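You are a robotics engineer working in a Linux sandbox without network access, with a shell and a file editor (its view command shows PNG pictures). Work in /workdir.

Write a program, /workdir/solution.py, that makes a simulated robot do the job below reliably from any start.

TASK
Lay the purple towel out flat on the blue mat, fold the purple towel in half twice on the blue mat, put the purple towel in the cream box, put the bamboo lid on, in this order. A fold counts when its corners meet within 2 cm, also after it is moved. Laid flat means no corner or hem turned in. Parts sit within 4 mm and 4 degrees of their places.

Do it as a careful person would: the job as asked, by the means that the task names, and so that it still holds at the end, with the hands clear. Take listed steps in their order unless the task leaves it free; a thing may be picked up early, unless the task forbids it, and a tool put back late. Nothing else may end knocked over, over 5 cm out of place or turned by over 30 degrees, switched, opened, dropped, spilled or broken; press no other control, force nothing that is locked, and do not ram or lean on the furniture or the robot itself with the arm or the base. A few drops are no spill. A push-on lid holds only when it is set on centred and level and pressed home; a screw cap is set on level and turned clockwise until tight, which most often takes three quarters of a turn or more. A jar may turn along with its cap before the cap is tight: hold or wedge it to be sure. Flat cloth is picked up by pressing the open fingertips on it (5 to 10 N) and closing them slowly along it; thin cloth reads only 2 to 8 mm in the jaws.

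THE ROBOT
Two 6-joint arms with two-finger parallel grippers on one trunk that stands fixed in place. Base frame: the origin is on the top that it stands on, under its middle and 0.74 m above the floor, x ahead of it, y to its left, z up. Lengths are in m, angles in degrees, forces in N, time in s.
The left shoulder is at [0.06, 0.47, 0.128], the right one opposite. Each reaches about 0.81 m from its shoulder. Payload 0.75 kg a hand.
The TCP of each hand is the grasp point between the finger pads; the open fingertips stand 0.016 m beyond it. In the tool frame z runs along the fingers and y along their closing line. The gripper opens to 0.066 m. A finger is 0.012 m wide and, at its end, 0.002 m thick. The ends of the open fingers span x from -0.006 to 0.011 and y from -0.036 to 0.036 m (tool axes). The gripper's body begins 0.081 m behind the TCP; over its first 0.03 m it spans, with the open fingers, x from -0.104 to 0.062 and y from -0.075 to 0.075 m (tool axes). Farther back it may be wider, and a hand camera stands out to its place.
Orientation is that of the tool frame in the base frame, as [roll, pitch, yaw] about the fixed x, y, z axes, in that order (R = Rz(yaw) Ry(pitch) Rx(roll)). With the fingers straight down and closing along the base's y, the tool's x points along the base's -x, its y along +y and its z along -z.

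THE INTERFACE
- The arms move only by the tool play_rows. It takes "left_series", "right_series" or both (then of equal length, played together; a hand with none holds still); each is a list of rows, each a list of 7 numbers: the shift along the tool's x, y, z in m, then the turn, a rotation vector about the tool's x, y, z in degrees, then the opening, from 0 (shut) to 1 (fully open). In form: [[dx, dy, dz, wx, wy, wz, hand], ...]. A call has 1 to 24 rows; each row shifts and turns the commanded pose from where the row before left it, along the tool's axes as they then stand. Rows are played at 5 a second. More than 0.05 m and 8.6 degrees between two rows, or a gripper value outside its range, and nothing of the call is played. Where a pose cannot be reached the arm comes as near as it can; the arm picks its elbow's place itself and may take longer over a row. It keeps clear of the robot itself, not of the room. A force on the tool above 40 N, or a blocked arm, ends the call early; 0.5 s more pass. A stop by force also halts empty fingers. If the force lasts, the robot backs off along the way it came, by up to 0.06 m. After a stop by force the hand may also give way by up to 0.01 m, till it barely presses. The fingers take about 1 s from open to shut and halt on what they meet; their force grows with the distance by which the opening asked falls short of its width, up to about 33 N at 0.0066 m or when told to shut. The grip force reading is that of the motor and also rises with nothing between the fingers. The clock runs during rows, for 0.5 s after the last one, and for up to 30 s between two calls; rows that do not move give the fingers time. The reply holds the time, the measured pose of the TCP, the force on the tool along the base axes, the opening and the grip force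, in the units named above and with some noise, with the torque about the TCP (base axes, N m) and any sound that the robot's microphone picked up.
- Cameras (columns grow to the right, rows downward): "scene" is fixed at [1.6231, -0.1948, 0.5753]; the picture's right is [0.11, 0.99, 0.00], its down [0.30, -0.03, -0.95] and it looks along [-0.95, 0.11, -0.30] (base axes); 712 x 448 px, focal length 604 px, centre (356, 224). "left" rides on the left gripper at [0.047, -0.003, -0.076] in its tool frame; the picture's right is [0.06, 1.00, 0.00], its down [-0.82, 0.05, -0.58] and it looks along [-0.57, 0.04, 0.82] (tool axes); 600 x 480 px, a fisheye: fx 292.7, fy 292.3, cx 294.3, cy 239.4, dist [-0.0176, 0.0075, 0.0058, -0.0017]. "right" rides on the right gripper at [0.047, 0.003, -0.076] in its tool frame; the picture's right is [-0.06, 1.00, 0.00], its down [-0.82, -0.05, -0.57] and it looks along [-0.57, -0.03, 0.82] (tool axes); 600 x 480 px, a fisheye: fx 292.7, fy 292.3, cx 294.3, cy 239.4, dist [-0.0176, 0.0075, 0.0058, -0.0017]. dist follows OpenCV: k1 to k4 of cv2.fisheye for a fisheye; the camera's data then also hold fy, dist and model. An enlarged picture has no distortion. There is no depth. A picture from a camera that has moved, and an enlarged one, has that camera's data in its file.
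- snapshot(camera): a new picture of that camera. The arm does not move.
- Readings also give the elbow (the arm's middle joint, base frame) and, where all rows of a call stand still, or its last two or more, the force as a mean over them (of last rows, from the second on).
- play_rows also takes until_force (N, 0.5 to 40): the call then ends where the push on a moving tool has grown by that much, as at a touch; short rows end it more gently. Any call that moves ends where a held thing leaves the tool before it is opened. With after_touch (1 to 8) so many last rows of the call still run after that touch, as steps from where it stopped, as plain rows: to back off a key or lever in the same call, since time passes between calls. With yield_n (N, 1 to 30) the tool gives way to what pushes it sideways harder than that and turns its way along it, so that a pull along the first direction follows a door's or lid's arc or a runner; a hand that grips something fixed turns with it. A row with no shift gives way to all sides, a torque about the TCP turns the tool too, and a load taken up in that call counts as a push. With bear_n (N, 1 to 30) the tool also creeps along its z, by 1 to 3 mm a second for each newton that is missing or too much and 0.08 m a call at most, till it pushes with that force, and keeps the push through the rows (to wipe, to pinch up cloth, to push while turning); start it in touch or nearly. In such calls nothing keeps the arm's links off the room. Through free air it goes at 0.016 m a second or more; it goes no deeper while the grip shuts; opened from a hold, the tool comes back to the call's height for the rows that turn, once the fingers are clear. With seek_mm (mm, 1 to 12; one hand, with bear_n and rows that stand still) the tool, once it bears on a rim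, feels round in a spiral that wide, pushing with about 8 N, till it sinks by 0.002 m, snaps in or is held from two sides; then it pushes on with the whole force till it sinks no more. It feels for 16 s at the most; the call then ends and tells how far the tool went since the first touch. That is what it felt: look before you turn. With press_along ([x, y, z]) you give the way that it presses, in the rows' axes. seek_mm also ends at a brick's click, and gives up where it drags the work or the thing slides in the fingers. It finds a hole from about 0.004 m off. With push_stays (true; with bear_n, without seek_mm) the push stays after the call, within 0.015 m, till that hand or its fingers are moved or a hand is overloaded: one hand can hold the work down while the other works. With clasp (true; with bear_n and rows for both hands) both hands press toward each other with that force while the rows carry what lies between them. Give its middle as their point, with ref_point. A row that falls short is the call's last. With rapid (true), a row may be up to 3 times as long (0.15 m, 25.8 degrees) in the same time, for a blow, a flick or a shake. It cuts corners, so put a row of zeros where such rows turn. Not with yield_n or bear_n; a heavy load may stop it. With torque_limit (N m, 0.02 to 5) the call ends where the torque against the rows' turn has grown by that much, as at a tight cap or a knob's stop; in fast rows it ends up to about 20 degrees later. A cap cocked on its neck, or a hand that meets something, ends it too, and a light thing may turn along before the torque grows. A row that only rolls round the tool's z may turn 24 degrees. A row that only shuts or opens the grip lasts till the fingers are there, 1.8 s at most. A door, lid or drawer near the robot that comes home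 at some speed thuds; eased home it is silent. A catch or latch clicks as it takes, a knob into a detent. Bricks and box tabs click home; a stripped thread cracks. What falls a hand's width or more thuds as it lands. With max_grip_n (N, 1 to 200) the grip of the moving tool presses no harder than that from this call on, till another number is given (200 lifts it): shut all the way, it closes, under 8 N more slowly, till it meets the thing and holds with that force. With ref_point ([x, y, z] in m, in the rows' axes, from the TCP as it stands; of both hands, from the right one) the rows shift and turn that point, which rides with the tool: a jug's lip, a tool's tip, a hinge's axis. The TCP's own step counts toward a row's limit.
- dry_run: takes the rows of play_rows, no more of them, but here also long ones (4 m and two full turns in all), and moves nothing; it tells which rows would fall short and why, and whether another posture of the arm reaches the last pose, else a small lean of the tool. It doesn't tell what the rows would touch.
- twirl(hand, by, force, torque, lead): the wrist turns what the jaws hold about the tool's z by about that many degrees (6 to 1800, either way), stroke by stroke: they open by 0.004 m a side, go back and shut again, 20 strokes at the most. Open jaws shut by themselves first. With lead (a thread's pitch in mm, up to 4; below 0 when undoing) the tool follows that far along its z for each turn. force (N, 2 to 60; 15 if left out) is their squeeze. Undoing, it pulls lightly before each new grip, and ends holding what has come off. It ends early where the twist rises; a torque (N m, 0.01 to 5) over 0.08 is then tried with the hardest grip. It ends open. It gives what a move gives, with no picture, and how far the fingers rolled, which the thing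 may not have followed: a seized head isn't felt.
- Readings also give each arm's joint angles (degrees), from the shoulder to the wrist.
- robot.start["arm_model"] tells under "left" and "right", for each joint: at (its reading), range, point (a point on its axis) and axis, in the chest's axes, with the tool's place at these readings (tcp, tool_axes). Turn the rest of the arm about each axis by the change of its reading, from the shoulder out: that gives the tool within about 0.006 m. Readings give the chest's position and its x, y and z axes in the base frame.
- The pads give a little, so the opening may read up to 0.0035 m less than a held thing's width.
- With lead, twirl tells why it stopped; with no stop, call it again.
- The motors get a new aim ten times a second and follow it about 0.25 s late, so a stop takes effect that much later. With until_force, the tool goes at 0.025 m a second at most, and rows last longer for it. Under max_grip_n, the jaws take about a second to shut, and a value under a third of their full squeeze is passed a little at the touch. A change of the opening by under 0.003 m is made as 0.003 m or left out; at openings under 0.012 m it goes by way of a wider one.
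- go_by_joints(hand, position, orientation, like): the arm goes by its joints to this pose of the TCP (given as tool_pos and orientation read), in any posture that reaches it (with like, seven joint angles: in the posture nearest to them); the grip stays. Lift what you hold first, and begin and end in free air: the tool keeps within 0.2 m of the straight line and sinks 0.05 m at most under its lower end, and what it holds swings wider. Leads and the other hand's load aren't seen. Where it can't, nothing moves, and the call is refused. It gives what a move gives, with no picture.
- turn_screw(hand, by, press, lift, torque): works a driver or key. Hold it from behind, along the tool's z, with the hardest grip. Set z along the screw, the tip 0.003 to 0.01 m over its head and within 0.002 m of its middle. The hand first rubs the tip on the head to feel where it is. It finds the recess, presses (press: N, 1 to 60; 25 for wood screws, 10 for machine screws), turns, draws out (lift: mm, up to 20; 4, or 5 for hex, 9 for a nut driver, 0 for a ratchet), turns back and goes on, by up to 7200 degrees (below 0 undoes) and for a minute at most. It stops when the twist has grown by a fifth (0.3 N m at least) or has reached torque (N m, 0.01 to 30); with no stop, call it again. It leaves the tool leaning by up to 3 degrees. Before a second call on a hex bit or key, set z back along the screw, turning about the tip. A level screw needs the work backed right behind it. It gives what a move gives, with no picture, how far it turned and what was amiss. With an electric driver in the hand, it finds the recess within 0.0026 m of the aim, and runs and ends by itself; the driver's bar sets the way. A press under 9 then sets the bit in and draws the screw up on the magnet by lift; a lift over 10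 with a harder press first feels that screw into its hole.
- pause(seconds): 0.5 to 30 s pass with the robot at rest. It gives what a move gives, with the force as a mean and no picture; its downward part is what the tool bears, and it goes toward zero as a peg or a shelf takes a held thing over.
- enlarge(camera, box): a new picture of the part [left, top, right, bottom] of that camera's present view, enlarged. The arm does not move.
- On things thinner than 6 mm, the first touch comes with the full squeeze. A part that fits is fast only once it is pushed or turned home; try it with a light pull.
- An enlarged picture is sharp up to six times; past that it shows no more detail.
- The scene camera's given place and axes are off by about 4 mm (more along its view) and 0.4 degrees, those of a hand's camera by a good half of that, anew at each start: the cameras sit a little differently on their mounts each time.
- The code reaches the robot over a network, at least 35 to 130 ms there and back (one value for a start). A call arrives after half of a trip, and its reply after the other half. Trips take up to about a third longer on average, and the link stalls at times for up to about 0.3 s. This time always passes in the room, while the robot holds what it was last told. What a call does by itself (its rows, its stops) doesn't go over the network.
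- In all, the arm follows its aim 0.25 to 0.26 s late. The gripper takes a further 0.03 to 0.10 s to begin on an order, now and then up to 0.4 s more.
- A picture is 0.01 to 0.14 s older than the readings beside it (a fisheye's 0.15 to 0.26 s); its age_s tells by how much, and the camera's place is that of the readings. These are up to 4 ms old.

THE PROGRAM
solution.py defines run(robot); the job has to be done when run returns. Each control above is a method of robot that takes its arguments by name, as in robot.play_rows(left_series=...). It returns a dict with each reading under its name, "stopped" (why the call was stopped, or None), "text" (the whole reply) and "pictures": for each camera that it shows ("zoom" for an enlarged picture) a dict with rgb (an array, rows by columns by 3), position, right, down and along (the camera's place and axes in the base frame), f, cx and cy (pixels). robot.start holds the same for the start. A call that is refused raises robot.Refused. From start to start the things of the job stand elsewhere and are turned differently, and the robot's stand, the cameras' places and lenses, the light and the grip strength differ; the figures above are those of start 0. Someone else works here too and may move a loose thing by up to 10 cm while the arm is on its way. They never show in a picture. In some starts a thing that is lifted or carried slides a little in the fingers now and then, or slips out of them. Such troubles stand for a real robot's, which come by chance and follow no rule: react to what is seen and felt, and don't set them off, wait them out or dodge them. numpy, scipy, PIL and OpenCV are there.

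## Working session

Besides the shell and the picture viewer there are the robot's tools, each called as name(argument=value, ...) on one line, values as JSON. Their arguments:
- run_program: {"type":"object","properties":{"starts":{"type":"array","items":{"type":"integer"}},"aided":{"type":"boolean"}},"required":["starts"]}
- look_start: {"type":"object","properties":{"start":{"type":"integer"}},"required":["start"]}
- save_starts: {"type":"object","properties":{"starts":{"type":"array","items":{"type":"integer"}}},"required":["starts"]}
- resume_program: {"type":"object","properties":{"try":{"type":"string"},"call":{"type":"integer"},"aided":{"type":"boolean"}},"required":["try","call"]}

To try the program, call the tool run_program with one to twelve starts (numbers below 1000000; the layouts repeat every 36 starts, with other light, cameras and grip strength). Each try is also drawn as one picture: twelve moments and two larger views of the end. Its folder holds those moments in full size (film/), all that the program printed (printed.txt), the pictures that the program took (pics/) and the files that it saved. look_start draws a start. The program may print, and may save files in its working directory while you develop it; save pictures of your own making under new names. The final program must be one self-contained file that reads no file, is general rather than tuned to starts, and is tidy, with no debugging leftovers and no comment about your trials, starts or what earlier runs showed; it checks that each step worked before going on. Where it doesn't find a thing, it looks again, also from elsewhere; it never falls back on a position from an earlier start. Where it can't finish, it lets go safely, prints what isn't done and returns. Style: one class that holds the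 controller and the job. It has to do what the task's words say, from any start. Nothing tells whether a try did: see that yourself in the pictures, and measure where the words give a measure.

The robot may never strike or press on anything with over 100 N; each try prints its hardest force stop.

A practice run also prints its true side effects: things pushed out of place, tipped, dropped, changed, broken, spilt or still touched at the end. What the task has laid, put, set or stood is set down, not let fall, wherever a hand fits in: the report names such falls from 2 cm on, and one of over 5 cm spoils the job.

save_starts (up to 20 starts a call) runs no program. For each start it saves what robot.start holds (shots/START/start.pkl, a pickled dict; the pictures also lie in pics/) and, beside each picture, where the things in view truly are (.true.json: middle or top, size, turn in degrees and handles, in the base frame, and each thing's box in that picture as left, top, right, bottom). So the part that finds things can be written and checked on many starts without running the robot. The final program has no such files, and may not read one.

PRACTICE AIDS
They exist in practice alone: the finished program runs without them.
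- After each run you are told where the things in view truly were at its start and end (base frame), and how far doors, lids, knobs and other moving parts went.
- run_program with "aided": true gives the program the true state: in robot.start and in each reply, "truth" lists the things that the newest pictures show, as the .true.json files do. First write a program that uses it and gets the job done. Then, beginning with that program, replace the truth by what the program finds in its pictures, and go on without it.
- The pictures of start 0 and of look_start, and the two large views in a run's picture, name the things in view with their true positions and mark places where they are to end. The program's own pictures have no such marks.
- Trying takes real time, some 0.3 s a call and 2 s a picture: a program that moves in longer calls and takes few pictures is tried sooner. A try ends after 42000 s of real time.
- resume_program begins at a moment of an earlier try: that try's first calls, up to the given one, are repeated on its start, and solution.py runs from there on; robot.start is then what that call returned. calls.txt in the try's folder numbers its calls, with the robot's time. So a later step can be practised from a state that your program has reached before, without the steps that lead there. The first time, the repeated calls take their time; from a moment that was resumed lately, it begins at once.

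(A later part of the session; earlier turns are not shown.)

```bash
cd /workdir/dev; cat core.py
```

```text
from contextlib import suppress
from itertools import combinations
from types import SimpleNamespace

import cv2
import numpy as np
from scipy.ndimage import gaussian_filter, gaussian_filter1d, maximum_filter1d, median_filter
from scipy.optimize import least_squares
from scipy.spatial import cKDTree
from scipy.spatial.transform import Rotation

HANDS = ("left", "right")
SHOULDER = {"left": np.array([0.06, 0.47, 0.128]), "right": np.array([0.06, -0.47, 0.128])}
UPPER_ARM, FOREARM, WRIST_TO_TCP, TCP_TO_TIP = 0.3059, 0.3, 0.2, 0.016
FULL_OPENING = 0.066
FINGER_CORNER = (0.0075, 0.034)
MOST_LEAN, LONGEST_SPAN = 20, 0.588
LONGEST_ROW = np.array([0.049, 8.5])
FINGERS_DOWN = np.diag([-1.0, 1.0, -1.0])
OFFSET_SPREAD = np.array([0.015, 0.012, 0.012, 0.05, 0.03, 0.05, 0.01, 0.01, 0.003])
PLAY_SPREAD = np.repeat([0.0012, 0.004], 3)
MARKS = 100

MAT_HALF = np.array([0.185, 0.23])
GRID_HALF, GRID_STEP = np.array([0.16, 0.2]), 0.04
TABLE_TINT = np.array([-0.075, -0.035])

TOWEL_WIDTH, TOWEL_LENGTH, LAYER = 0.297, 0.396, 0.0055
FLAT, OPEN_AREA = (0.389, 0.287), 0.082
FOLDED_ONCE, FOLDED_TWICE = (0.393, 0.143), (0.189, 0.142)
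EVEN_FOLDS, MOST_GAP, EDGE_STEP = (0.1385, 0.1875), 0.0185, 0.0055
EDGE_INSET, EDGE_BITE, EDGE_GRIP, HELD_HEM = 0.018, 0.012, 0.7, 0.031
FOLD_SHIFT, FOLD_INSET, STACK_INSET, STACK_SKEW = 0.0105, 0.05, 0.043, 10
STACK_ROOM, STACK_HELD, STACK_LEAST = 0.07, 0.012, 0.008
SCOOPS = {2: (0.046, 0.035, 0.007), 4: (0.066, 0.054, 0.0215)}
MOST_TILT, CARRY_TILT = 28, 21
LAYING = [(0.07, 0.25), (0.075, 0.19), (0.084, 0.17), (0.074, 0.148), (0.026, 0.1), (-0.013, 0.068), (-0.024, 0.052),
          (-0.022, 0.024), (-0.031, 0.02), (-0.04, 0.02), (-0.049, 0.02)]

CASE_HALF, OPENING_HALF = np.array([0.124, 0.099]), np.array([0.12, 0.095])
BOX_GAP, LEEWAY = 0.032, 0.018
RIM_HEIGHT, PLATE, PLUG, KNOB_GRIP = 0.055, 0.005, 0.007, 0.008

PARKING = {"left": ((0.3, 0.42), 0.25, 0), "right": ((0.28, -0.36), 0.24, 20)}
CLEAR_HEIGHT, LID_CARRY = 0.11, 0.105

CELL = 0.002
PLAN = np.stack(np.meshgrid(np.arange(0.0, 0.66, CELL), np.arange(-0.8, 0.8, CELL), indexing="ij"), -1)
WORKTOP = (np.abs(PLAN - [0.34, 0]) < [0.26, 0.64]).all(-1)


class Setback(Exception):
    """A step did not work out."""


# ---------------------------------------------------------------- geometry
# A hand's pose is [x, y, z, yaw, lean_x, lean_y]: the point between its fingertips, the heading
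# of its camera (the jaws close across it), and how far the fingers are swung toward +x and +y.

def rotation(vector):
    return Rotation.from_rotvec(np.asarray(vector, float)).as_matrix()


def turn(degrees):
    return rotation([0, 0, np.radians(degrees)])


def heading(degrees):
    return np.array([np.cos(np.radians(degrees)), np.sin(np.radians(degrees))])


def bearing(vector):
    return float(np.degrees(np.arctan2(vector[1], vector[0])))


def wrap(degrees, period=360.0):
    return (degrees + period / 2) % period - period / 2


def unit(vector):
    return vector / (np.linalg.norm(vector, axis=-1, keepdims=True) + 1e-12)


def across(vector):
    return np.array([-vector[1], vector[0]])


def axes_of(pose):
    return rotation(np.radians([pose[5], -pose[4], 0])) @ turn(pose[3]) @ FINGERS_DOWN


def pose_of(hand, tip, axes):
    lean = unit(axes[:2, 2]) * np.degrees(np.arccos(np.clip(-axes[2, 2], -1, 1)))
    upright = rotation(np.radians([lean[1], -lean[0], 0])).T @ axes
    arm = bearing(tip - SHOULDER[hand])
    return np.array([*tip, arm + wrap(bearing(-upright[:, 0]) - arm), *lean])


def skeleton(hand, tcp, axes):
    """The arm's six joints with its tool at this pose: a point of each one's axis, and the axes."""
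    shoulder, wrist = SHOULDER[hand], tcp - WRIST_TO_TCP * axes[:, 2]
    span = np.clip(np.linalg.norm(wrist - shoulder), 0.05, UPPER_ARM + FOREARM - 1e-4)
    hinge = unit(np.cross([0, 0, 1], wrist - shoulder))
    lift = np.arccos((UPPER_ARM**2 + span**2 - FOREARM**2) / (2 * UPPER_ARM * span))
    elbow = shoulder + UPPER_ARM * rotation(-lift * hinge) @ unit(wrist - shoulder)
    forearm = unit(wrist - elbow)
    return (np.array([shoulder, shoulder, elbow, wrist, wrist, wrist]),
            np.array([[0, 0, 1], hinge, hinge, forearm, unit(np.cross(forearm, axes[:, 2])), axes[:, 2]]))


def error_model(hand, tcp, axes):
    """The tool's shift and turn per unit of offset in each joint and of shift in the arm's foot."""
    points, spins = skeleton(hand, tcp, axes)
    return np.hstack([np.hstack([np.cross(spins, tcp - points), spins]).T, np.eye(6, 3)])


def within_reach(hand, pose):
    """Whether the arm gets to the pose with some room to spare in every joint."""
    axes = axes_of(pose)
    points, spins = skeleton(hand, pose[:3] - TCP_TO_TIP * axes[:, 2], axes)
    forearm = spins[3] @ axes
    span, rise = np.linalg.norm(points[3] - points[0]), (points[2, 2] - points[0, 2]) / UPPER_ARM
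    bend, roll = np.degrees(np.arccos(np.clip(forearm[2], -1, 1))), bearing(forearm[:2] * [-1, 1])
    return bool(0.17 < span < LONGEST_SPAN and rise > 0.225 and 12 < bend < 119 and abs(roll) < 166)


def posture(hand, spot, height, yaw, level=False, standoff=0.0):
    """The most upright pose that reaches the point, or points at it from a standoff.

    Level: with both fingertips equally high, if it can."""
    out = unit(np.asarray(spot) - SHOULDER[hand][:2])
    yaw = bearing(out) + wrap(yaw - bearing(out))
    along = heading(yaw) * np.sign(heading(yaw) @ out + 1e-9)
    for way, most in [(along, MOST_LEAN + 1)] * level + [(out, 95)]:
        for lean in np.arange(0, most, 2.0):
            pose = np.array([*spot, height, yaw, *(way * lean)])
            pose[:3] -= standoff * axes_of(pose)[:, 2]
            if within_reach(hand, pose):
                return pose
    raise Setback(f"a place is out of the {hand} hand's reach")


def level_yaw(hand, spot, yaw):
    """The yaw nearest to this one at which both fingertips get down on the spot without much lean."""
    out = np.asarray(spot) - SHOULDER[hand][:2]
    for trial in np.linspace(yaw, yaw + wrap(bearing(out) - yaw, 180), 16):
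        if abs(posture(hand, spot, 0.01, trial, True)[4:] @ across(heading(trial))) < 1:
            break
    return trial


def swung(hand, pose, lean):
    """The pose with as much of this further lean as the arm allows."""
    poses = [pose + [0, 0, 0, 0, *(share * np.asarray(lean))] for share in np.linspace(1, 0, 11)]
    return next((pose for pose in poses if within_reach(hand, pose)), pose)


def raised(pose, distance):
    """The pose drawn back along its own fingers."""
    return pose - [*distance * axes_of(pose)[:, 2], 0, 0, 0]


def yaw_across(way):
    """The yaw, ahead or to the left, at which the jaws close along this way."""
    return wrap(bearing(way) + 45, 180) + 45


def pinning(pin, inward, opening, tilt):
    """A hand's pose and grip with its inner fingertip at the pin, and the outer one lower by the tilt."""
    middle = pin - opening / 2 * np.array([*heading(tilt)[0] * inward, heading(tilt)[1]])
    return np.array([*middle, yaw_across(inward), *tilt * inward, opening / FULL_OPENING])


def read_pose(reading, hand):
    axes = Rotation.from_euler("xyz", reading[hand + "_orientation"], degrees=True).as_matrix()
    return np.array(reading[hand + "_tool_pos"], float), axes


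def eased(hand, tcp, axes):
    """The tool swung outward about its fingertips as far as it takes to keep the elbow bent."""
    tip = tcp + TCP_TO_TIP * axes[:, 2]
    hinge = unit(np.cross(tip - SHOULDER[hand], [0, 0, 1]))
    for lean in np.arange(0, 20, 0.5):
        leaned = rotation(np.radians(lean) * hinge) @ axes
        if np.linalg.norm(tip - (TCP_TO_TIP + WRIST_TO_TCP) * leaned[:, 2] - SHOULDER[hand]) < LONGEST_SPAN + 0.001:
            break
    return tip - TCP_TO_TIP * leaned[:, 2], leaned


def with_sag(hand, tcp, axes):
    """The aim that lets the soft arm come to rest at this pose."""
    out = tcp[:2] - SHOULDER[hand][:2]
    return tcp + [0, 0, 0.055 * out @ out], rotation([*across(out) * -0.058, 0]) @ axes


# ---------------------------------------------------------------- pictures

def make_view(picture, cast=(0.0, 0.0)):
    """A picture with its camera, its log brightness and its red and blue tints against green."""
    u, _, vt = np.linalg.svd(np.array([picture["right"], picture["down"], picture["along"]]).T)
    logs = np.log(cv2.GaussianBlur(picture["rgb"].astype(np.float32), (0, 0), 1.0) + 4)
    return SimpleNamespace(
        rgb=picture["rgb"], at=np.array(picture["position"], float), axes=u @ vt,
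        focal=np.array([picture["f"], picture.get("fy", picture["f"])]),
        centre=np.array([picture["cx"], picture["cy"]]),
        fisheye=np.array(picture["dist"]) if picture.get("model") == "fisheye" else None,
        light=logs[..., 1], red=logs[..., 0] - logs[..., 1] - np.float32(cast[0]),
        blue=logs[..., 2] - logs[..., 1] - np.float32(cast[1]))


def lens_gain(view, angle):
    return np.polyval([*view.fisheye[::-1], 1.0], np.minimum(angle**2, 2.5))


def project(view, points):
    local = (np.asarray(points, float) - view.at) @ view.axes
    if view.fisheye is None:
        return local[..., :2] / np.maximum(local[..., 2:], 1e-6) * view.focal + view.centre
    angle = np.arctan2(np.linalg.norm(local[..., :2], axis=-1, keepdims=True), local[..., 2:])
    return unit(local[..., :2]) * angle * lens_gain(view, angle) * view.focal + view.centre


def rays(view, pixels):
    flat = (np.asarray(pixels, float) - view.centre) / view.focal
    if view.fisheye is None:
        return unit(np.concatenate([flat, np.ones_like(flat[..., :1])], -1)) @ view.axes.T
    angle = radius = np.linalg.norm(flat, axis=-1, keepdims=True)
    for _ in range(4):
        angle = radius / lens_gain(view, angle)
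    return np.concatenate([unit(flat) * np.sin(angle), np.cos(angle)], -1) @ view.axes.T


def on_level(view, pixels, height=0.0):
    """Where the pixels' rays meet a level plane (x, y)."""
    ray = rays(view, pixels)
    return view.at[:2] + ray[..., :2] * (height - view.at[2]) / np.minimum(ray[..., 2:], -1e-3)


def sample(image, pixels):
    """The image's values at an array of pixels; 0 outside it."""
    pixels = np.asarray(pixels, np.float32)
    flat = pixels.reshape(-1, 2)
    rows = np.zeros((len(flat) // 1024 + 1, 1024, 2), np.float32)
    rows.reshape(-1, 2)[:len(flat)] = flat
    values = cv2.remap(image.astype(np.float32), rows, None, cv2.INTER_LINEAR)
    return values.reshape(-1, *image.shape[2:])[:len(flat)].reshape(*pixels.shape[:-1], *image.shape[2:])


def morph(mask, operation, size):
    disc = cv2.getStructuringElement(cv2.MORPH_ELLIPSE, (size, size))
    return cv2.morphologyEx(mask.astype(np.uint8), operation, disc) > 0


def lit(view, share):
    return view.light > np.percentile(view.light[::4, ::4], 95) + np.log(share)


def mat_mask(view):
    mask = (view.blue - view.red > 0.15) & (view.red < 0.1 * view.blue) & (view.blue > 0.06) & lit(view, 0.3)
    return morph(morph(mask, cv2.MORPH_CLOSE, 3), cv2.MORPH_OPEN, 5)


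def table_mask(view):
    mask = np.hypot(view.red - TABLE_TINT[0], view.blue - TABLE_TINT[1]) < 0.05
    mask |= (view.rgb.min(-1) > 230) & ~towel_mask(view)
    return morph(mask & lit(view, 0.45), cv2.MORPH_OPEN, 3)


def towel_mask(view, dimmest=0.42):
    mask = (view.red > 0.03) & (view.red > 0.17 * view.blue) & (view.blue > 0.07) & (view.red + view.blue > 0.15)
    bright = view.light + view.blue > np.percentile(view.light[::4, ::4], 95) + np.log(dimmest)
    glaring = (view.rgb[..., ::2].min(-1) > 244) & (np.minimum(view.red, view.blue) > 0.025)
    return morph(mask & bright | glaring, cv2.MORPH_OPEN, 3)


def colour_cast(view):
    """How far this camera's rendering of the table top lies from the table's own tint."""
    x, y = np.meshgrid(np.arange(0.08, 0.52, 0.005), np.arange(-0.58, 0.58, 0.005))
    pixels = project(view, np.stack([x, y, 0 * x], -1))
    pixels = pixels[sample(lit(view, 0.55), pixels) > 0.99]
    clipped = sample(view.rgb.max(-1), pixels) > 250
    casts = (sample(np.dstack([view.red, view.blue]), pixels) - TABLE_TINT) * ~clipped[:, None]
    bins = np.arange(-0.2, 0.201, 0.005)
    counts = gaussian_filter(np.histogram2d(*casts.T, bins=(bins, bins), weights=1 - 0.9 * clipped)[0], 3)
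    choices = np.stack(np.meshgrid(bins[:-1], bins[:-1], indexing="ij"), -1) + 0.0025
    counts = (counts + 1e-6) * np.exp(-(choices**2).sum(-1) / 0.02)
    return choices[np.unravel_index(counts.argmax(), counts.shape)]


def crests(response, normal, where):
    """Sub-pixel maxima of a response along its normals: rows of x, y, normal x, normal y."""
    y, x = np.nonzero(where)
    at, normal = np.stack([x, y], -1), normal[y, x]
    before, here, after = sample(response, at - normal), response[y, x], sample(response, at + normal)
    shift = 0.5 * (before - after) / np.minimum(before - 2 * here + after, -1e-9)
    return np.hstack([at + normal * shift[:, None], normal])[(here >= before) & (here > after)]


def edges(image, where, least):
    slope = np.dstack([cv2.Sobel(image, -1, 1, 0), cv2.Sobel(image, -1, 0, 1)]) / 8
    size = np.linalg.norm(slope, axis=-1)
    return crests(size, unit(slope), where & (size > least))


def mat_marks(view):
    """Points on the mat's outline and on its printed lines."""
    mat = mat_mask(view)
    grey = view.rgb[..., 0].astype(np.float32) + view.rgb[..., 1]
    border = morph(mat, cv2.MORPH_DILATE, 9) & morph(table_mask(view), cv2.MORPH_DILATE, 9)
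    outline = edges(cv2.GaussianBlur(grey, (0, 0), 1.2), border, 8)
    smooth = cv2.GaussianBlur(np.log(grey + 8), (0, 0), 1.5)
    xx, xy, yy = (cv2.Sobel(smooth, -1, *order) / 4 for order in ((2, 0), (1, 1), (0, 2)))
    ridge, angle = np.hypot((xx - yy) / 2, xy) - (xx + yy) / 2, 0.5 * np.arctan2(-2 * xy, yy - xx)
    inside = morph(mat, cv2.MORPH_ERODE, 9) & (ridge > 0.006)
    return outline, crests(ridge, np.dstack([np.cos(angle), np.sin(angle)]), inside)


def thin(rows, most):
    return rows[::len(rows) // most + 1]


def move_view(view, pivot, error):
    """The view with its camera shifted by error[:3] and turned about the pivot by error[3:]."""
    spin = rotation(error[3:6])
    return SimpleNamespace(**{**vars(view), "at": pivot + error[:3] + spin @ (view.at - pivot), "axes": spin @ view.axes})


def fit_to_mat(view, pivot, guess, variance, mat):
    """The camera's error (shift, turn about the pivot) that puts the mat's lines in their places.

    Gives it with its covariance, or None. The guess and its covariance weigh in."""
    outline, lines = mat_marks(view)
    marks = np.vstack([thin(outline, 400), thin(lines, 1200)])
    printed = np.arange(len(marks)) >= len(thin(outline, 400))
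    to_mat = turn(mat[2]).T
    seen = move_view(view, pivot, guess)
    spot = (on_level(seen, marks[:, :2]) - mat[:2]) @ to_mat[:2, :2].T
    along = marks[:, :2] + marks[:, [3, 2]] * [-1, 1]
    run = unit((on_level(seen, along) - mat[:2]) @ to_mat[:2, :2].T - spot)
    keep = (np.abs(spot) < MAT_HALF + 0.09).all(1) & (np.abs(run).max(1) > 0.95) & (rays(seen, marks[:, :2])[:, 2] < -0.3)
    if keep.sum() < 120:
        return None
    ray, printed = rays(view, marks[keep, :2]), printed[keep]
    sheet = unit(np.cross(ray, rays(view, along[keep])))
    fixed = np.abs(run[keep]).argmin(1)
    index = np.arange(len(ray))
    scale, whiten = np.sqrt(np.diag(variance)), np.linalg.inv(np.linalg.cholesky(variance))

    def slant(spin):
        misses = (sheet @ (to_mat @ rotation(spin)).T)[index, 1 - fixed]
        return np.concatenate([misses / 0.05, (spin - guess[3:]) / scale[3:]])

    def misses(error):
        """How far each mark lies from its nearest line, in metres and in pixels."""
        spin = rotation(error[3:])
        eye = to_mat @ (pivot + error[:3] + spin @ (view.at - pivot) - [*mat[:2], 0])
        way = ray @ (to_mat @ spin).T
        down = np.minimum(way[:, 2], -1e-3)
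        place = eye[fixed] - way[index, fixed] * eye[2] / down
        line = np.clip(np.round(place / GRID_STEP) * GRID_STEP, -GRID_HALF[fixed], GRID_HALF[fixed])
        line = np.where(printed, line, np.sign(place) * MAT_HALF[fixed])
        return line - place, (line - place) * down / np.hypot(line - eye[fixed], eye[2]) * view.focal[0]

    def cost(error, width):
        miss = misses(error)[1] / width
        return np.concatenate([np.sign(miss) * np.sqrt(np.log1p(miss**2) * min(MARKS / len(miss), 0.25)), whiten @ (error - guess)])

    def on_outline(error):
        gaps = [misses(error)[0][~printed & (fixed == axis)] for axis in (0, 1)]
        return error + [*to_mat[:2, :2].T @ [np.median(gap) if len(gap) > 10 else 0 for gap in gaps], 0, 0, 0, 0]

    results = []
    upright = np.concatenate([guess[:3], least_squares(slant, guess[3:], loss="soft_l1", x_scale=0.01).x])
    for error in (guess, on_outline(upright), upright, on_outline(guess)):
        for width in (6.0, 2.0, 0.8):
            fit = least_squares(cost, error, args=(width,), x_scale=scale, max_nfev=12, ftol=1e-3)
            error = fit.x
        good = np.abs(misses(error)[1]) < 1.2
        sides = [good[~printed & (fixed == axis)] for axis in (0, 1)]
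        edge_share = min(side.mean() if len(side) > 20 else 1 for side in sides)
        plausible = np.linalg.norm(whiten @ (error - guess)) < 7
        if plausible and edge_share > 0.3 and min((good & (fixed == axis)).sum() for axis in (0, 1)) > 30:
            results.append((good.mean(), (error, np.linalg.inv(fit.jac.T @ fit.jac))))
            if good.mean() > 0.7 and edge_share > 0.6:
                break
    share, best = max(results, key=lambda result: result[0], default=(0, None))
    return best if share > 0.5 else None


def mount_shift(view, tcp, axes):
    """The camera's true place against its given one (tool axes), from the open fingers' outer corners."""
    corners = np.array([[FINGER_CORNER[0], side * FINGER_CORNER[1], TCP_TO_TIP] for side in (-1, 1)])
    expected = project(view, tcp + corners @ axes.T)
    dark = ~lit(view, 0.48) & (np.hypot(view.red, view.blue) < 0.16)
    count, labels = cv2.connectedComponents(morph(dark, cv2.MORPH_OPEN, 3).astype(np.uint8))
    found = []
    for side, pixel in zip((-1, 1), expected):
        x, y = (pixel + [side * 55, 55]).astype(int)
        rows, columns = np.nonzero(labels == max(np.bincount(labels[y - 15:y + 15, x - 15:x + 15].ravel(), minlength=2)[1:].argmax() + 1, 1))
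        points = np.stack([columns, rows], -1)
        points = points[np.linalg.norm(points - pixel, axis=1) < 50]
        if len(points) < 200:
            return None
        found.append(points[np.argsort(points @ [side * 0.6, 0.8])[:4]].mean(0))
    sight = rays(view, np.array(found)) @ axes
    eye = (view.at - tcp) @ axes
    normal = np.eye(3) - sight[:, :, None] * sight[:, None, :]
    shift = np.linalg.solve(normal.sum(0), np.einsum("nij,nj->i", normal, corners - eye))
    miss = np.abs(np.einsum("nij,nj->ni", normal, corners - eye - shift)).max()
    return shift if miss < 0.0012 and np.linalg.norm(shift) < 0.012 else None
```

```bash
cd /workdir/dev; cat sight.py
```

```text
# ---------------------------------------------------------------- the table from above

def from_above(view, image, height=0.0, stride=1):
    """The image laid on a level plane, in the cells of PLAN."""
    cells = PLAN[::stride, ::stride]
    return sample(image, project(view, np.dstack([cells, np.full(cells.shape[:2], height)])))


def in_sight(view):
    """The pixels that show neither the robot nor the lens's dark rim."""
    dark = ~lit(view, 0.48) & (np.hypot(view.red, view.blue) < 0.16) | ~lit(view, 0.2)
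    return ~morph(morph(dark, cv2.MORPH_OPEN, 7), cv2.MORPH_DILATE, 9)


def warmth(view):
    return np.clip(view.red - view.blue, -0.04, 0.4)


def match_rectangle(plan, half, weights, where, near):
    """The best place of a rectangle in a coarse plan, as (x, y, yaw) and a score; the yaw lies near the given one.

    The weights count the plan's mean in the rectangle's middle, just inside it and just outside it."""
    span = np.arange(-np.hypot(*half) - 0.02, np.hypot(*half) + 0.02, 2 * CELL)
    span = np.concatenate([-span[span > CELL][::-1], [0], span[span > CELL]])
    offsets = np.stack(np.meshgrid(span, span, indexing="ij"), -1)
    best = (-np.inf, None)
    for yaw in near + np.arange(-48, 49, 3.0):
        depth = (half - np.abs(offsets @ turn(yaw)[:2, :2])).min(-1)
        zones = depth > 0.04, (depth > 0) & (depth < 0.014), (depth < 0) & (depth > -0.014)
        kernel = sum(weight * zone / zone.sum() for weight, zone in zip(weights, zones))
        score = np.where(where[::2, ::2], cv2.filter2D(plan, -1, kernel, borderType=cv2.BORDER_CONSTANT), -np.inf)
        cell = np.unravel_index(score.argmax(), score.shape)
        if score[cell] > best[0]:
            best = (score[cell], np.array([*PLAN[::2, ::2][cell], yaw]))
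    return best[1], best[0]


def fit_rectangle(view, image, half, pose, spread, searches, least):
    """Fit a rectangle's pose to where the image falls off outward; also gives each side's share of hits."""
    along = np.linspace(-0.88, 0.88, 32)
    ones = np.ones_like(along)
    points = np.concatenate([np.stack(pair, -1) for pair in ((ones, along), (-ones, along), (along, ones), (along, -ones))]) * half
    normals = np.repeat([[1, 0], [-1, 0], [0, 1], [0, -1]], len(along), axis=0)
    visible, guess = in_sight(view), np.array(pose, float)
    for search in searches:
        offsets = np.linspace(-search, search, 41)
        axes = axes_of(pose)
        pixels = project(view, pose[:3] + (points[:, None] + normals[:, None] * offsets[:, None]) @ axes[:, :2].T)
        way = unit(pixels[:, -1:] - pixels[:, :1])
        fall = (sample(image, pixels - way) - sample(image, pixels + way)) * (sample(visible, pixels) > 0.99)
        peak = fall.argmax(1)[:, None]
        near = np.linalg.norm(pixels - np.take_along_axis(pixels, peak[..., None], 1), axis=-1) < 3
        weight = np.maximum(fall - 0.6 * fall.max(1, keepdims=True), 0) * near
        found = (fall.max(1) > least) & (peak[:, 0] % 40 > 0)
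        if found.sum() < 15:
            return pose, np.zeros(4)
        ray = rays(view, (pixels * weight[..., None]).sum(1)[found] / weight.sum(1)[found, None])

        def misses(trial):
            axes = axes_of(trial)
            sheet = unit(np.cross(trial[:3] + points[found] @ axes[:, :2].T - view.at, normals[found, ::-1] @ axes[:, :2].T))
            return (sheet * ray).sum(1) * view.focal[0]

        def cost(trial, width):
            miss = misses(trial) / width
            return np.concatenate([np.sign(miss) * np.sqrt(np.log1p(miss**2)), (trial - guess) / spread])

        for width in (4.0, 1.0):
            pose = least_squares(cost, pose, args=(width,), x_scale=spread, max_nfev=20, ftol=1e-4).x
    found[found] = np.abs(misses(pose)) < 1.5
    return pose, found.reshape(4, -1).mean(1)


def outline_of(views, height):
    """The towel's outline as evenly spaced points, with a flag on those that border on unseen ground."""
    towel, clear = np.zeros((2, *PLAN.shape[:2]), bool)
    for view in views:
        steep = np.linalg.norm(PLAN - view.at[:2], axis=-1) < 1.5 * (view.at[2] - height)
        mask = towel_mask(view)
        towel |= steep & (from_above(view, mask, height) > 0.5)
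        clear |= steep & (from_above(view, in_sight(view) & ~mask, height) > 0.5)
    towel = morph(morph(towel & ~clear, cv2.MORPH_CLOSE, 3), cv2.MORPH_OPEN, 2)
    contours = cv2.findContours(towel.astype(np.uint8), cv2.RETR_EXTERNAL, cv2.CHAIN_APPROX_NONE)[0]
    contour = max(contours, key=cv2.contourArea, default=np.zeros((1, 1, 2), int))
    if cv2.contourArea(contour) * CELL**2 < 0.0008:
        return None
    columns, rows = contour[:, 0].T
    unseen = morph(morph(~towel & ~clear, cv2.MORPH_OPEN, 5), cv2.MORPH_DILATE, 7)[rows, columns]
    points = gaussian_filter1d(PLAN[rows, columns], 1.0, axis=0, mode="wrap")
    way = np.cumsum(np.linalg.norm(points - np.roll(points, 1, axis=0), axis=1))
    even = np.stack([np.interp(np.arange(way[0], way[-1], CELL), way, values) for values in (*points.T, unseen)], -1)
    return SimpleNamespace(points=even[:, :2], unseen=even[:, 2] > 0, area=cv2.contourArea(contour) * CELL**2)


def corners_of(outline):
    """The outline's corners, each with its two sides and a flaw that is under 1 for a flat, square one."""
    points, count = outline.points, len(outline.points)
    back, ahead = unit(np.roll(points, 13, axis=0) - points), unit(np.roll(points, -13, axis=0) - points)
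    turning = back[:, 1] * ahead[:, 0] - back[:, 0] * ahead[:, 1]
    sharpness = np.where(turning * turning.sum() > 0, (back * ahead).sum(1), -1)
    corners = []
    for index in np.nonzero((sharpness > -0.65) & (sharpness == maximum_filter1d(sharpness, 21, mode="wrap")))[0]:
        arms = [(index + way * np.arange(4, 26)) % count for way in (-1, 1)]
        middles = np.array([points[arm].mean(0) for arm in arms])
        sides = np.array([np.linalg.svd(points[arm] - middle)[2][0] for arm, middle in zip(arms, middles)])
        sides *= np.sign(((middles - points[index]) * sides).sum(1))[:, None]
        normals = sides[:, ::-1] * [-1, 1]
        meet = np.linalg.lstsq(normals, (normals * middles).sum(1), rcond=None)[0]
        bend = max(np.abs((points[arm] - middle) @ normal).max() for arm, middle, normal in zip(arms, middles, normals))
        blunt = np.linalg.norm(points - meet, axis=1).min()
        flaw = max(abs(sides[0] @ sides[1]) / 0.3, bend / 0.0035, blunt / 0.007)
        if not outline.unseen[(index + np.arange(-8, 9)) % count].any():
            corners.append(SimpleNamespace(at=meet if flaw < 1.2 else points[index], sides=sides, flaw=flaw,
                                           inward=unit(back[index] + ahead[index]), sharpness=sharpness[index]))
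    return corners


def creases_of(view, height):
    """Places and directions on the towel where its shading changes sharply, as at an edge that lies on it."""
    light = cv2.GaussianBlur(view.light, (0, 0), 1.0)
    marks = edges(light, morph(towel_mask(view), cv2.MORPH_ERODE, 9), 0.018)
    spots, ahead = (on_level(view, marks[:, :2] + step * marks[:, [3, 2]] * [-1, 1], height) for step in (0, 1))
    return np.hstack([spots, unit(ahead - spots)])


def depths_in_towel(towel, spots):
    return np.array([cv2.pointPolygonTest(towel.points.astype(np.float32), spot.tolist(), True) for spot in spots])


def quad_of(outline):
    """The outline's extreme points (near right, near left, far left, far right) and the sides between them."""
    angle = wrap(cv2.minAreaRect(outline.points.astype(np.float32))[2], 90)
    quad = np.array([outline.points[(outline.points @ heading(angle + way)).argmax()] for way in (225, 135, 45, -45)])
    return quad, np.linalg.norm(np.roll(quad, -1, axis=0) - quad, axis=1)


def lies_flat(towel):
    quad, sides = quad_of(towel)
    corners = [corner.at for corner in corners_of(towel) if corner.flaw < 1.2]
    return (len(corners) == 4 and cKDTree(corners).query(quad)[0].max() < 0.01 and len(towel.creases) < 60
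            and (np.abs(sides - FLAT * 2) < 0.011).all() and towel.area > 0.985 * FLAT[0] * FLAT[1])


def has_size(towel, size, slack):
    return (np.abs(quad_of(towel)[1] - size * 2) < slack).all() and towel.area > 0.9 * size[0] * size[1]


def top_edge(view, corner, inward, aside, height):
    """How far inward of a corner the top layer's edge lies, at some distance aside from it.

    That edge is the innermost sharp step from dark to bright, or else the outline."""
    depth, spread = np.arange(-0.02, 0.06, 0.0005), np.linspace(-0.012, 0.012, 25)[:, None]
    steps = []
    for slant in np.linspace(-0.3, 0.3, 9):
        spots = corner + aside + spread[..., None] * unit(aside) + (depth + slant * spread)[..., None] * inward
        pixels = project(view, np.dstack([spots, np.full(spots.shape[:2], height)]))
        light = sample(view.light, pixels).mean(0)
        steps.append(gaussian_filter1d(light, 2, order=1) - gaussian_filter1d(median_filter(np.gradient(light), 25), 2))
    step = np.max(steps, axis=0)
    outline = depth[np.argmax(sample(towel_mask(view), pixels).mean(0) > 0.5)]
    found = (step == maximum_filter1d(step, 9)) & (step > EDGE_STEP) & (depth < outline + 0.045)
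    return np.max(depth[found], initial=outline)


def corner_gap(view, corner, ways, height):
    """The way from the top layer's corner to the farthest corner that shows under it, along the short and long side."""
    outline = outline_of([view], height)
    if outline is None or np.linalg.norm(outline.points - corner, axis=1).min() > 0.02:
        raise Setback("the towel is not where it was")
    top = [top_edge(view, corner, ways[0], 0.035 * ways[1], height), top_edge(view, corner, ways[1], 0.022 * ways[0], height)]
    points = (outline.points - corner) @ ways.T - CELL
    points = points[np.linalg.norm(points, axis=1) < 0.035]
    return max((top - points[(points @ slope).argmin()] for slope in ((1, 0.4), (0.4, 1))), key=np.linalg.norm)


def shift_between(old, new, spot):
    """How far the outline around a spot lies from where it was seen before; None if it is not the same."""
    seen = new.points[~new.unseen & (np.linalg.norm(new.points - spot, axis=1) < 0.06)]
    if len(seen) < 12:
        return None
    tree, shift = cKDTree(old.points), np.zeros(2)
    for _ in range(30):
        gaps, nearest = tree.query(seen - shift)
        shift += np.average(seen - shift - old.points[nearest], axis=0, weights=1 / (gaps + 0.003))
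    return shift if np.linalg.norm(shift) < 0.025 and np.median(gaps) < 0.006 else None


def corner_near(view, expected, height):
    """The towel's corner that the view shows by the expected place; that place if it shows none."""
    outline = outline_of([view], height)
    found = [corner.at for corner in (corners_of(outline) if outline else []) if np.linalg.norm(corner.at - expected) < 0.035]
    return min(found, key=lambda at: np.linalg.norm(at - expected), default=expected)


def runs_on(towel, corner, way):
    """Whether a corner's side goes on as a crease where it meets other cloth, and so lies on top of it."""
    side, steps = corner.sides[(corner.sides @ way).argmax()], np.arange(0, 0.2, 0.004)
    entry = steps[np.argmax(depths_in_towel(towel, corner.at + steps[:, None] * side) > 0.009)]
    ahead, aside = ((towel.creases[:, :2] - corner.at) @ axis for axis in (side, across(side)))
    return np.sum((np.abs(ahead - entry - 0.005) < 0.015) & (np.abs(aside) < 0.012) & (np.abs(towel.creases[:, 2:] @ side) > 0.96)) > 5


def upper_edge(towel):
    """The left and right end of the long edge that lies on top of a towel doubled along its diagonal, or None.

    It runs from a square corner on the near side to one of the tips, more often the right one."""
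    found = []
    for right, left in combinations(sorted(corners_of(towel), key=lambda corner: corner.at[1]), 2):
        along, length = unit(right.at - left.at), np.linalg.norm(right.at - left.at)
        ends = (left, along), (right, -along)
        if 0.25 < abs(along[0]) < 0.76 and 0.28 < length < 0.425 and (towel.points.mean(0) - left.at) @ across(along) > 0:
            flaws = [min(end.flaw, 2) if (end.sides @ way).max() > 0.93 else 2 for end, way in ends]
            mirrored = int(along[0] < 0)
            on_top = flaws[mirrored] < 1.2 and runs_on(towel, *ends[mirrored])
            if on_top or not mirrored:
                found.append((sum(flaws) + 10 * abs(length - FLAT[0]) + mirrored - 3 * on_top, (left.at, right.at)))
    return min(found, key=lambda edge: edge[0], default=(0, None))[1]


def outer_edge(towel, way):
    """The left and right end of an open towel's far (way 1) or near (-1) edge; None unless it is a long one."""
    quad = quad_of(towel)[0]
    squares = [corner.at for corner in corners_of(towel) if corner.flaw < 1.2]
    left, right = (next((at for at in squares if np.linalg.norm(at - end) < 0.01), end) for end in quad[[2, 3] if way > 0 else [1, 0]])
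    return (left, right) if 0.325 < np.linalg.norm(right - left) < 0.425 else None


def hanging_length(view, top):
    """How far the towel hangs below a point, as the scene camera sees it."""
    side, z = np.meshgrid(np.arange(-0.2, 0.2, CELL), np.arange(0, top[2], CELL))
    plane = np.dstack([top[:2] + side[..., None] * across(unit(top[:2] - view.at[:2])), z])
    mask = morph(sample(towel_mask(view, 0.28), project(view, plane)) > 0.5, cv2.MORPH_CLOSE, 5)
    count, labels, stats, _ = cv2.connectedComponentsWithStats(mask.astype(np.uint8))
    if count < 2:
        raise Setback("the towel does not hang from the hand")
    return np.clip(top[2] - z[labels == 1 + stats[1:, 4].argmax()].min() + 0.018, 0.24, 0.44)


def depth_in(pose, points):
    """How far points lie inside the outline of the box or the lid; negative outside it."""
    return (CASE_HALF - np.abs((points - pose[:2]) @ turn(pose[3])[:2, :2])).min(-1)


def left_wall(box):
    return box[:2] + CASE_HALF * [[1, 1], [-1, 1]] @ turn(box[3])[:2, :2].T


def fit_box(view, guess, slant=0.5):
    """The rim's pose: first by the walls' colour, then by the bright rim around the opening."""
    spread = np.array([0.01, 0.01, 0.005, 3, slant, slant])
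    pose, _ = fit_rectangle(view, warmth(view), CASE_HALF - 0.002, guess, spread, (0.015, 0.006), 0.02)
    return fit_rectangle(view, -view.light, OPENING_HALF, pose, spread / 2, (0.005, 0.003), 0.03)


def fit_lid(view, guess):
    spread = np.array([0.01, 0.01, 0.01, 3, 3, 3])
    return fit_rectangle(view, view.red - view.blue, CASE_HALF, guess, spread, (0.02, 0.008, 0.004), 0.02)
```

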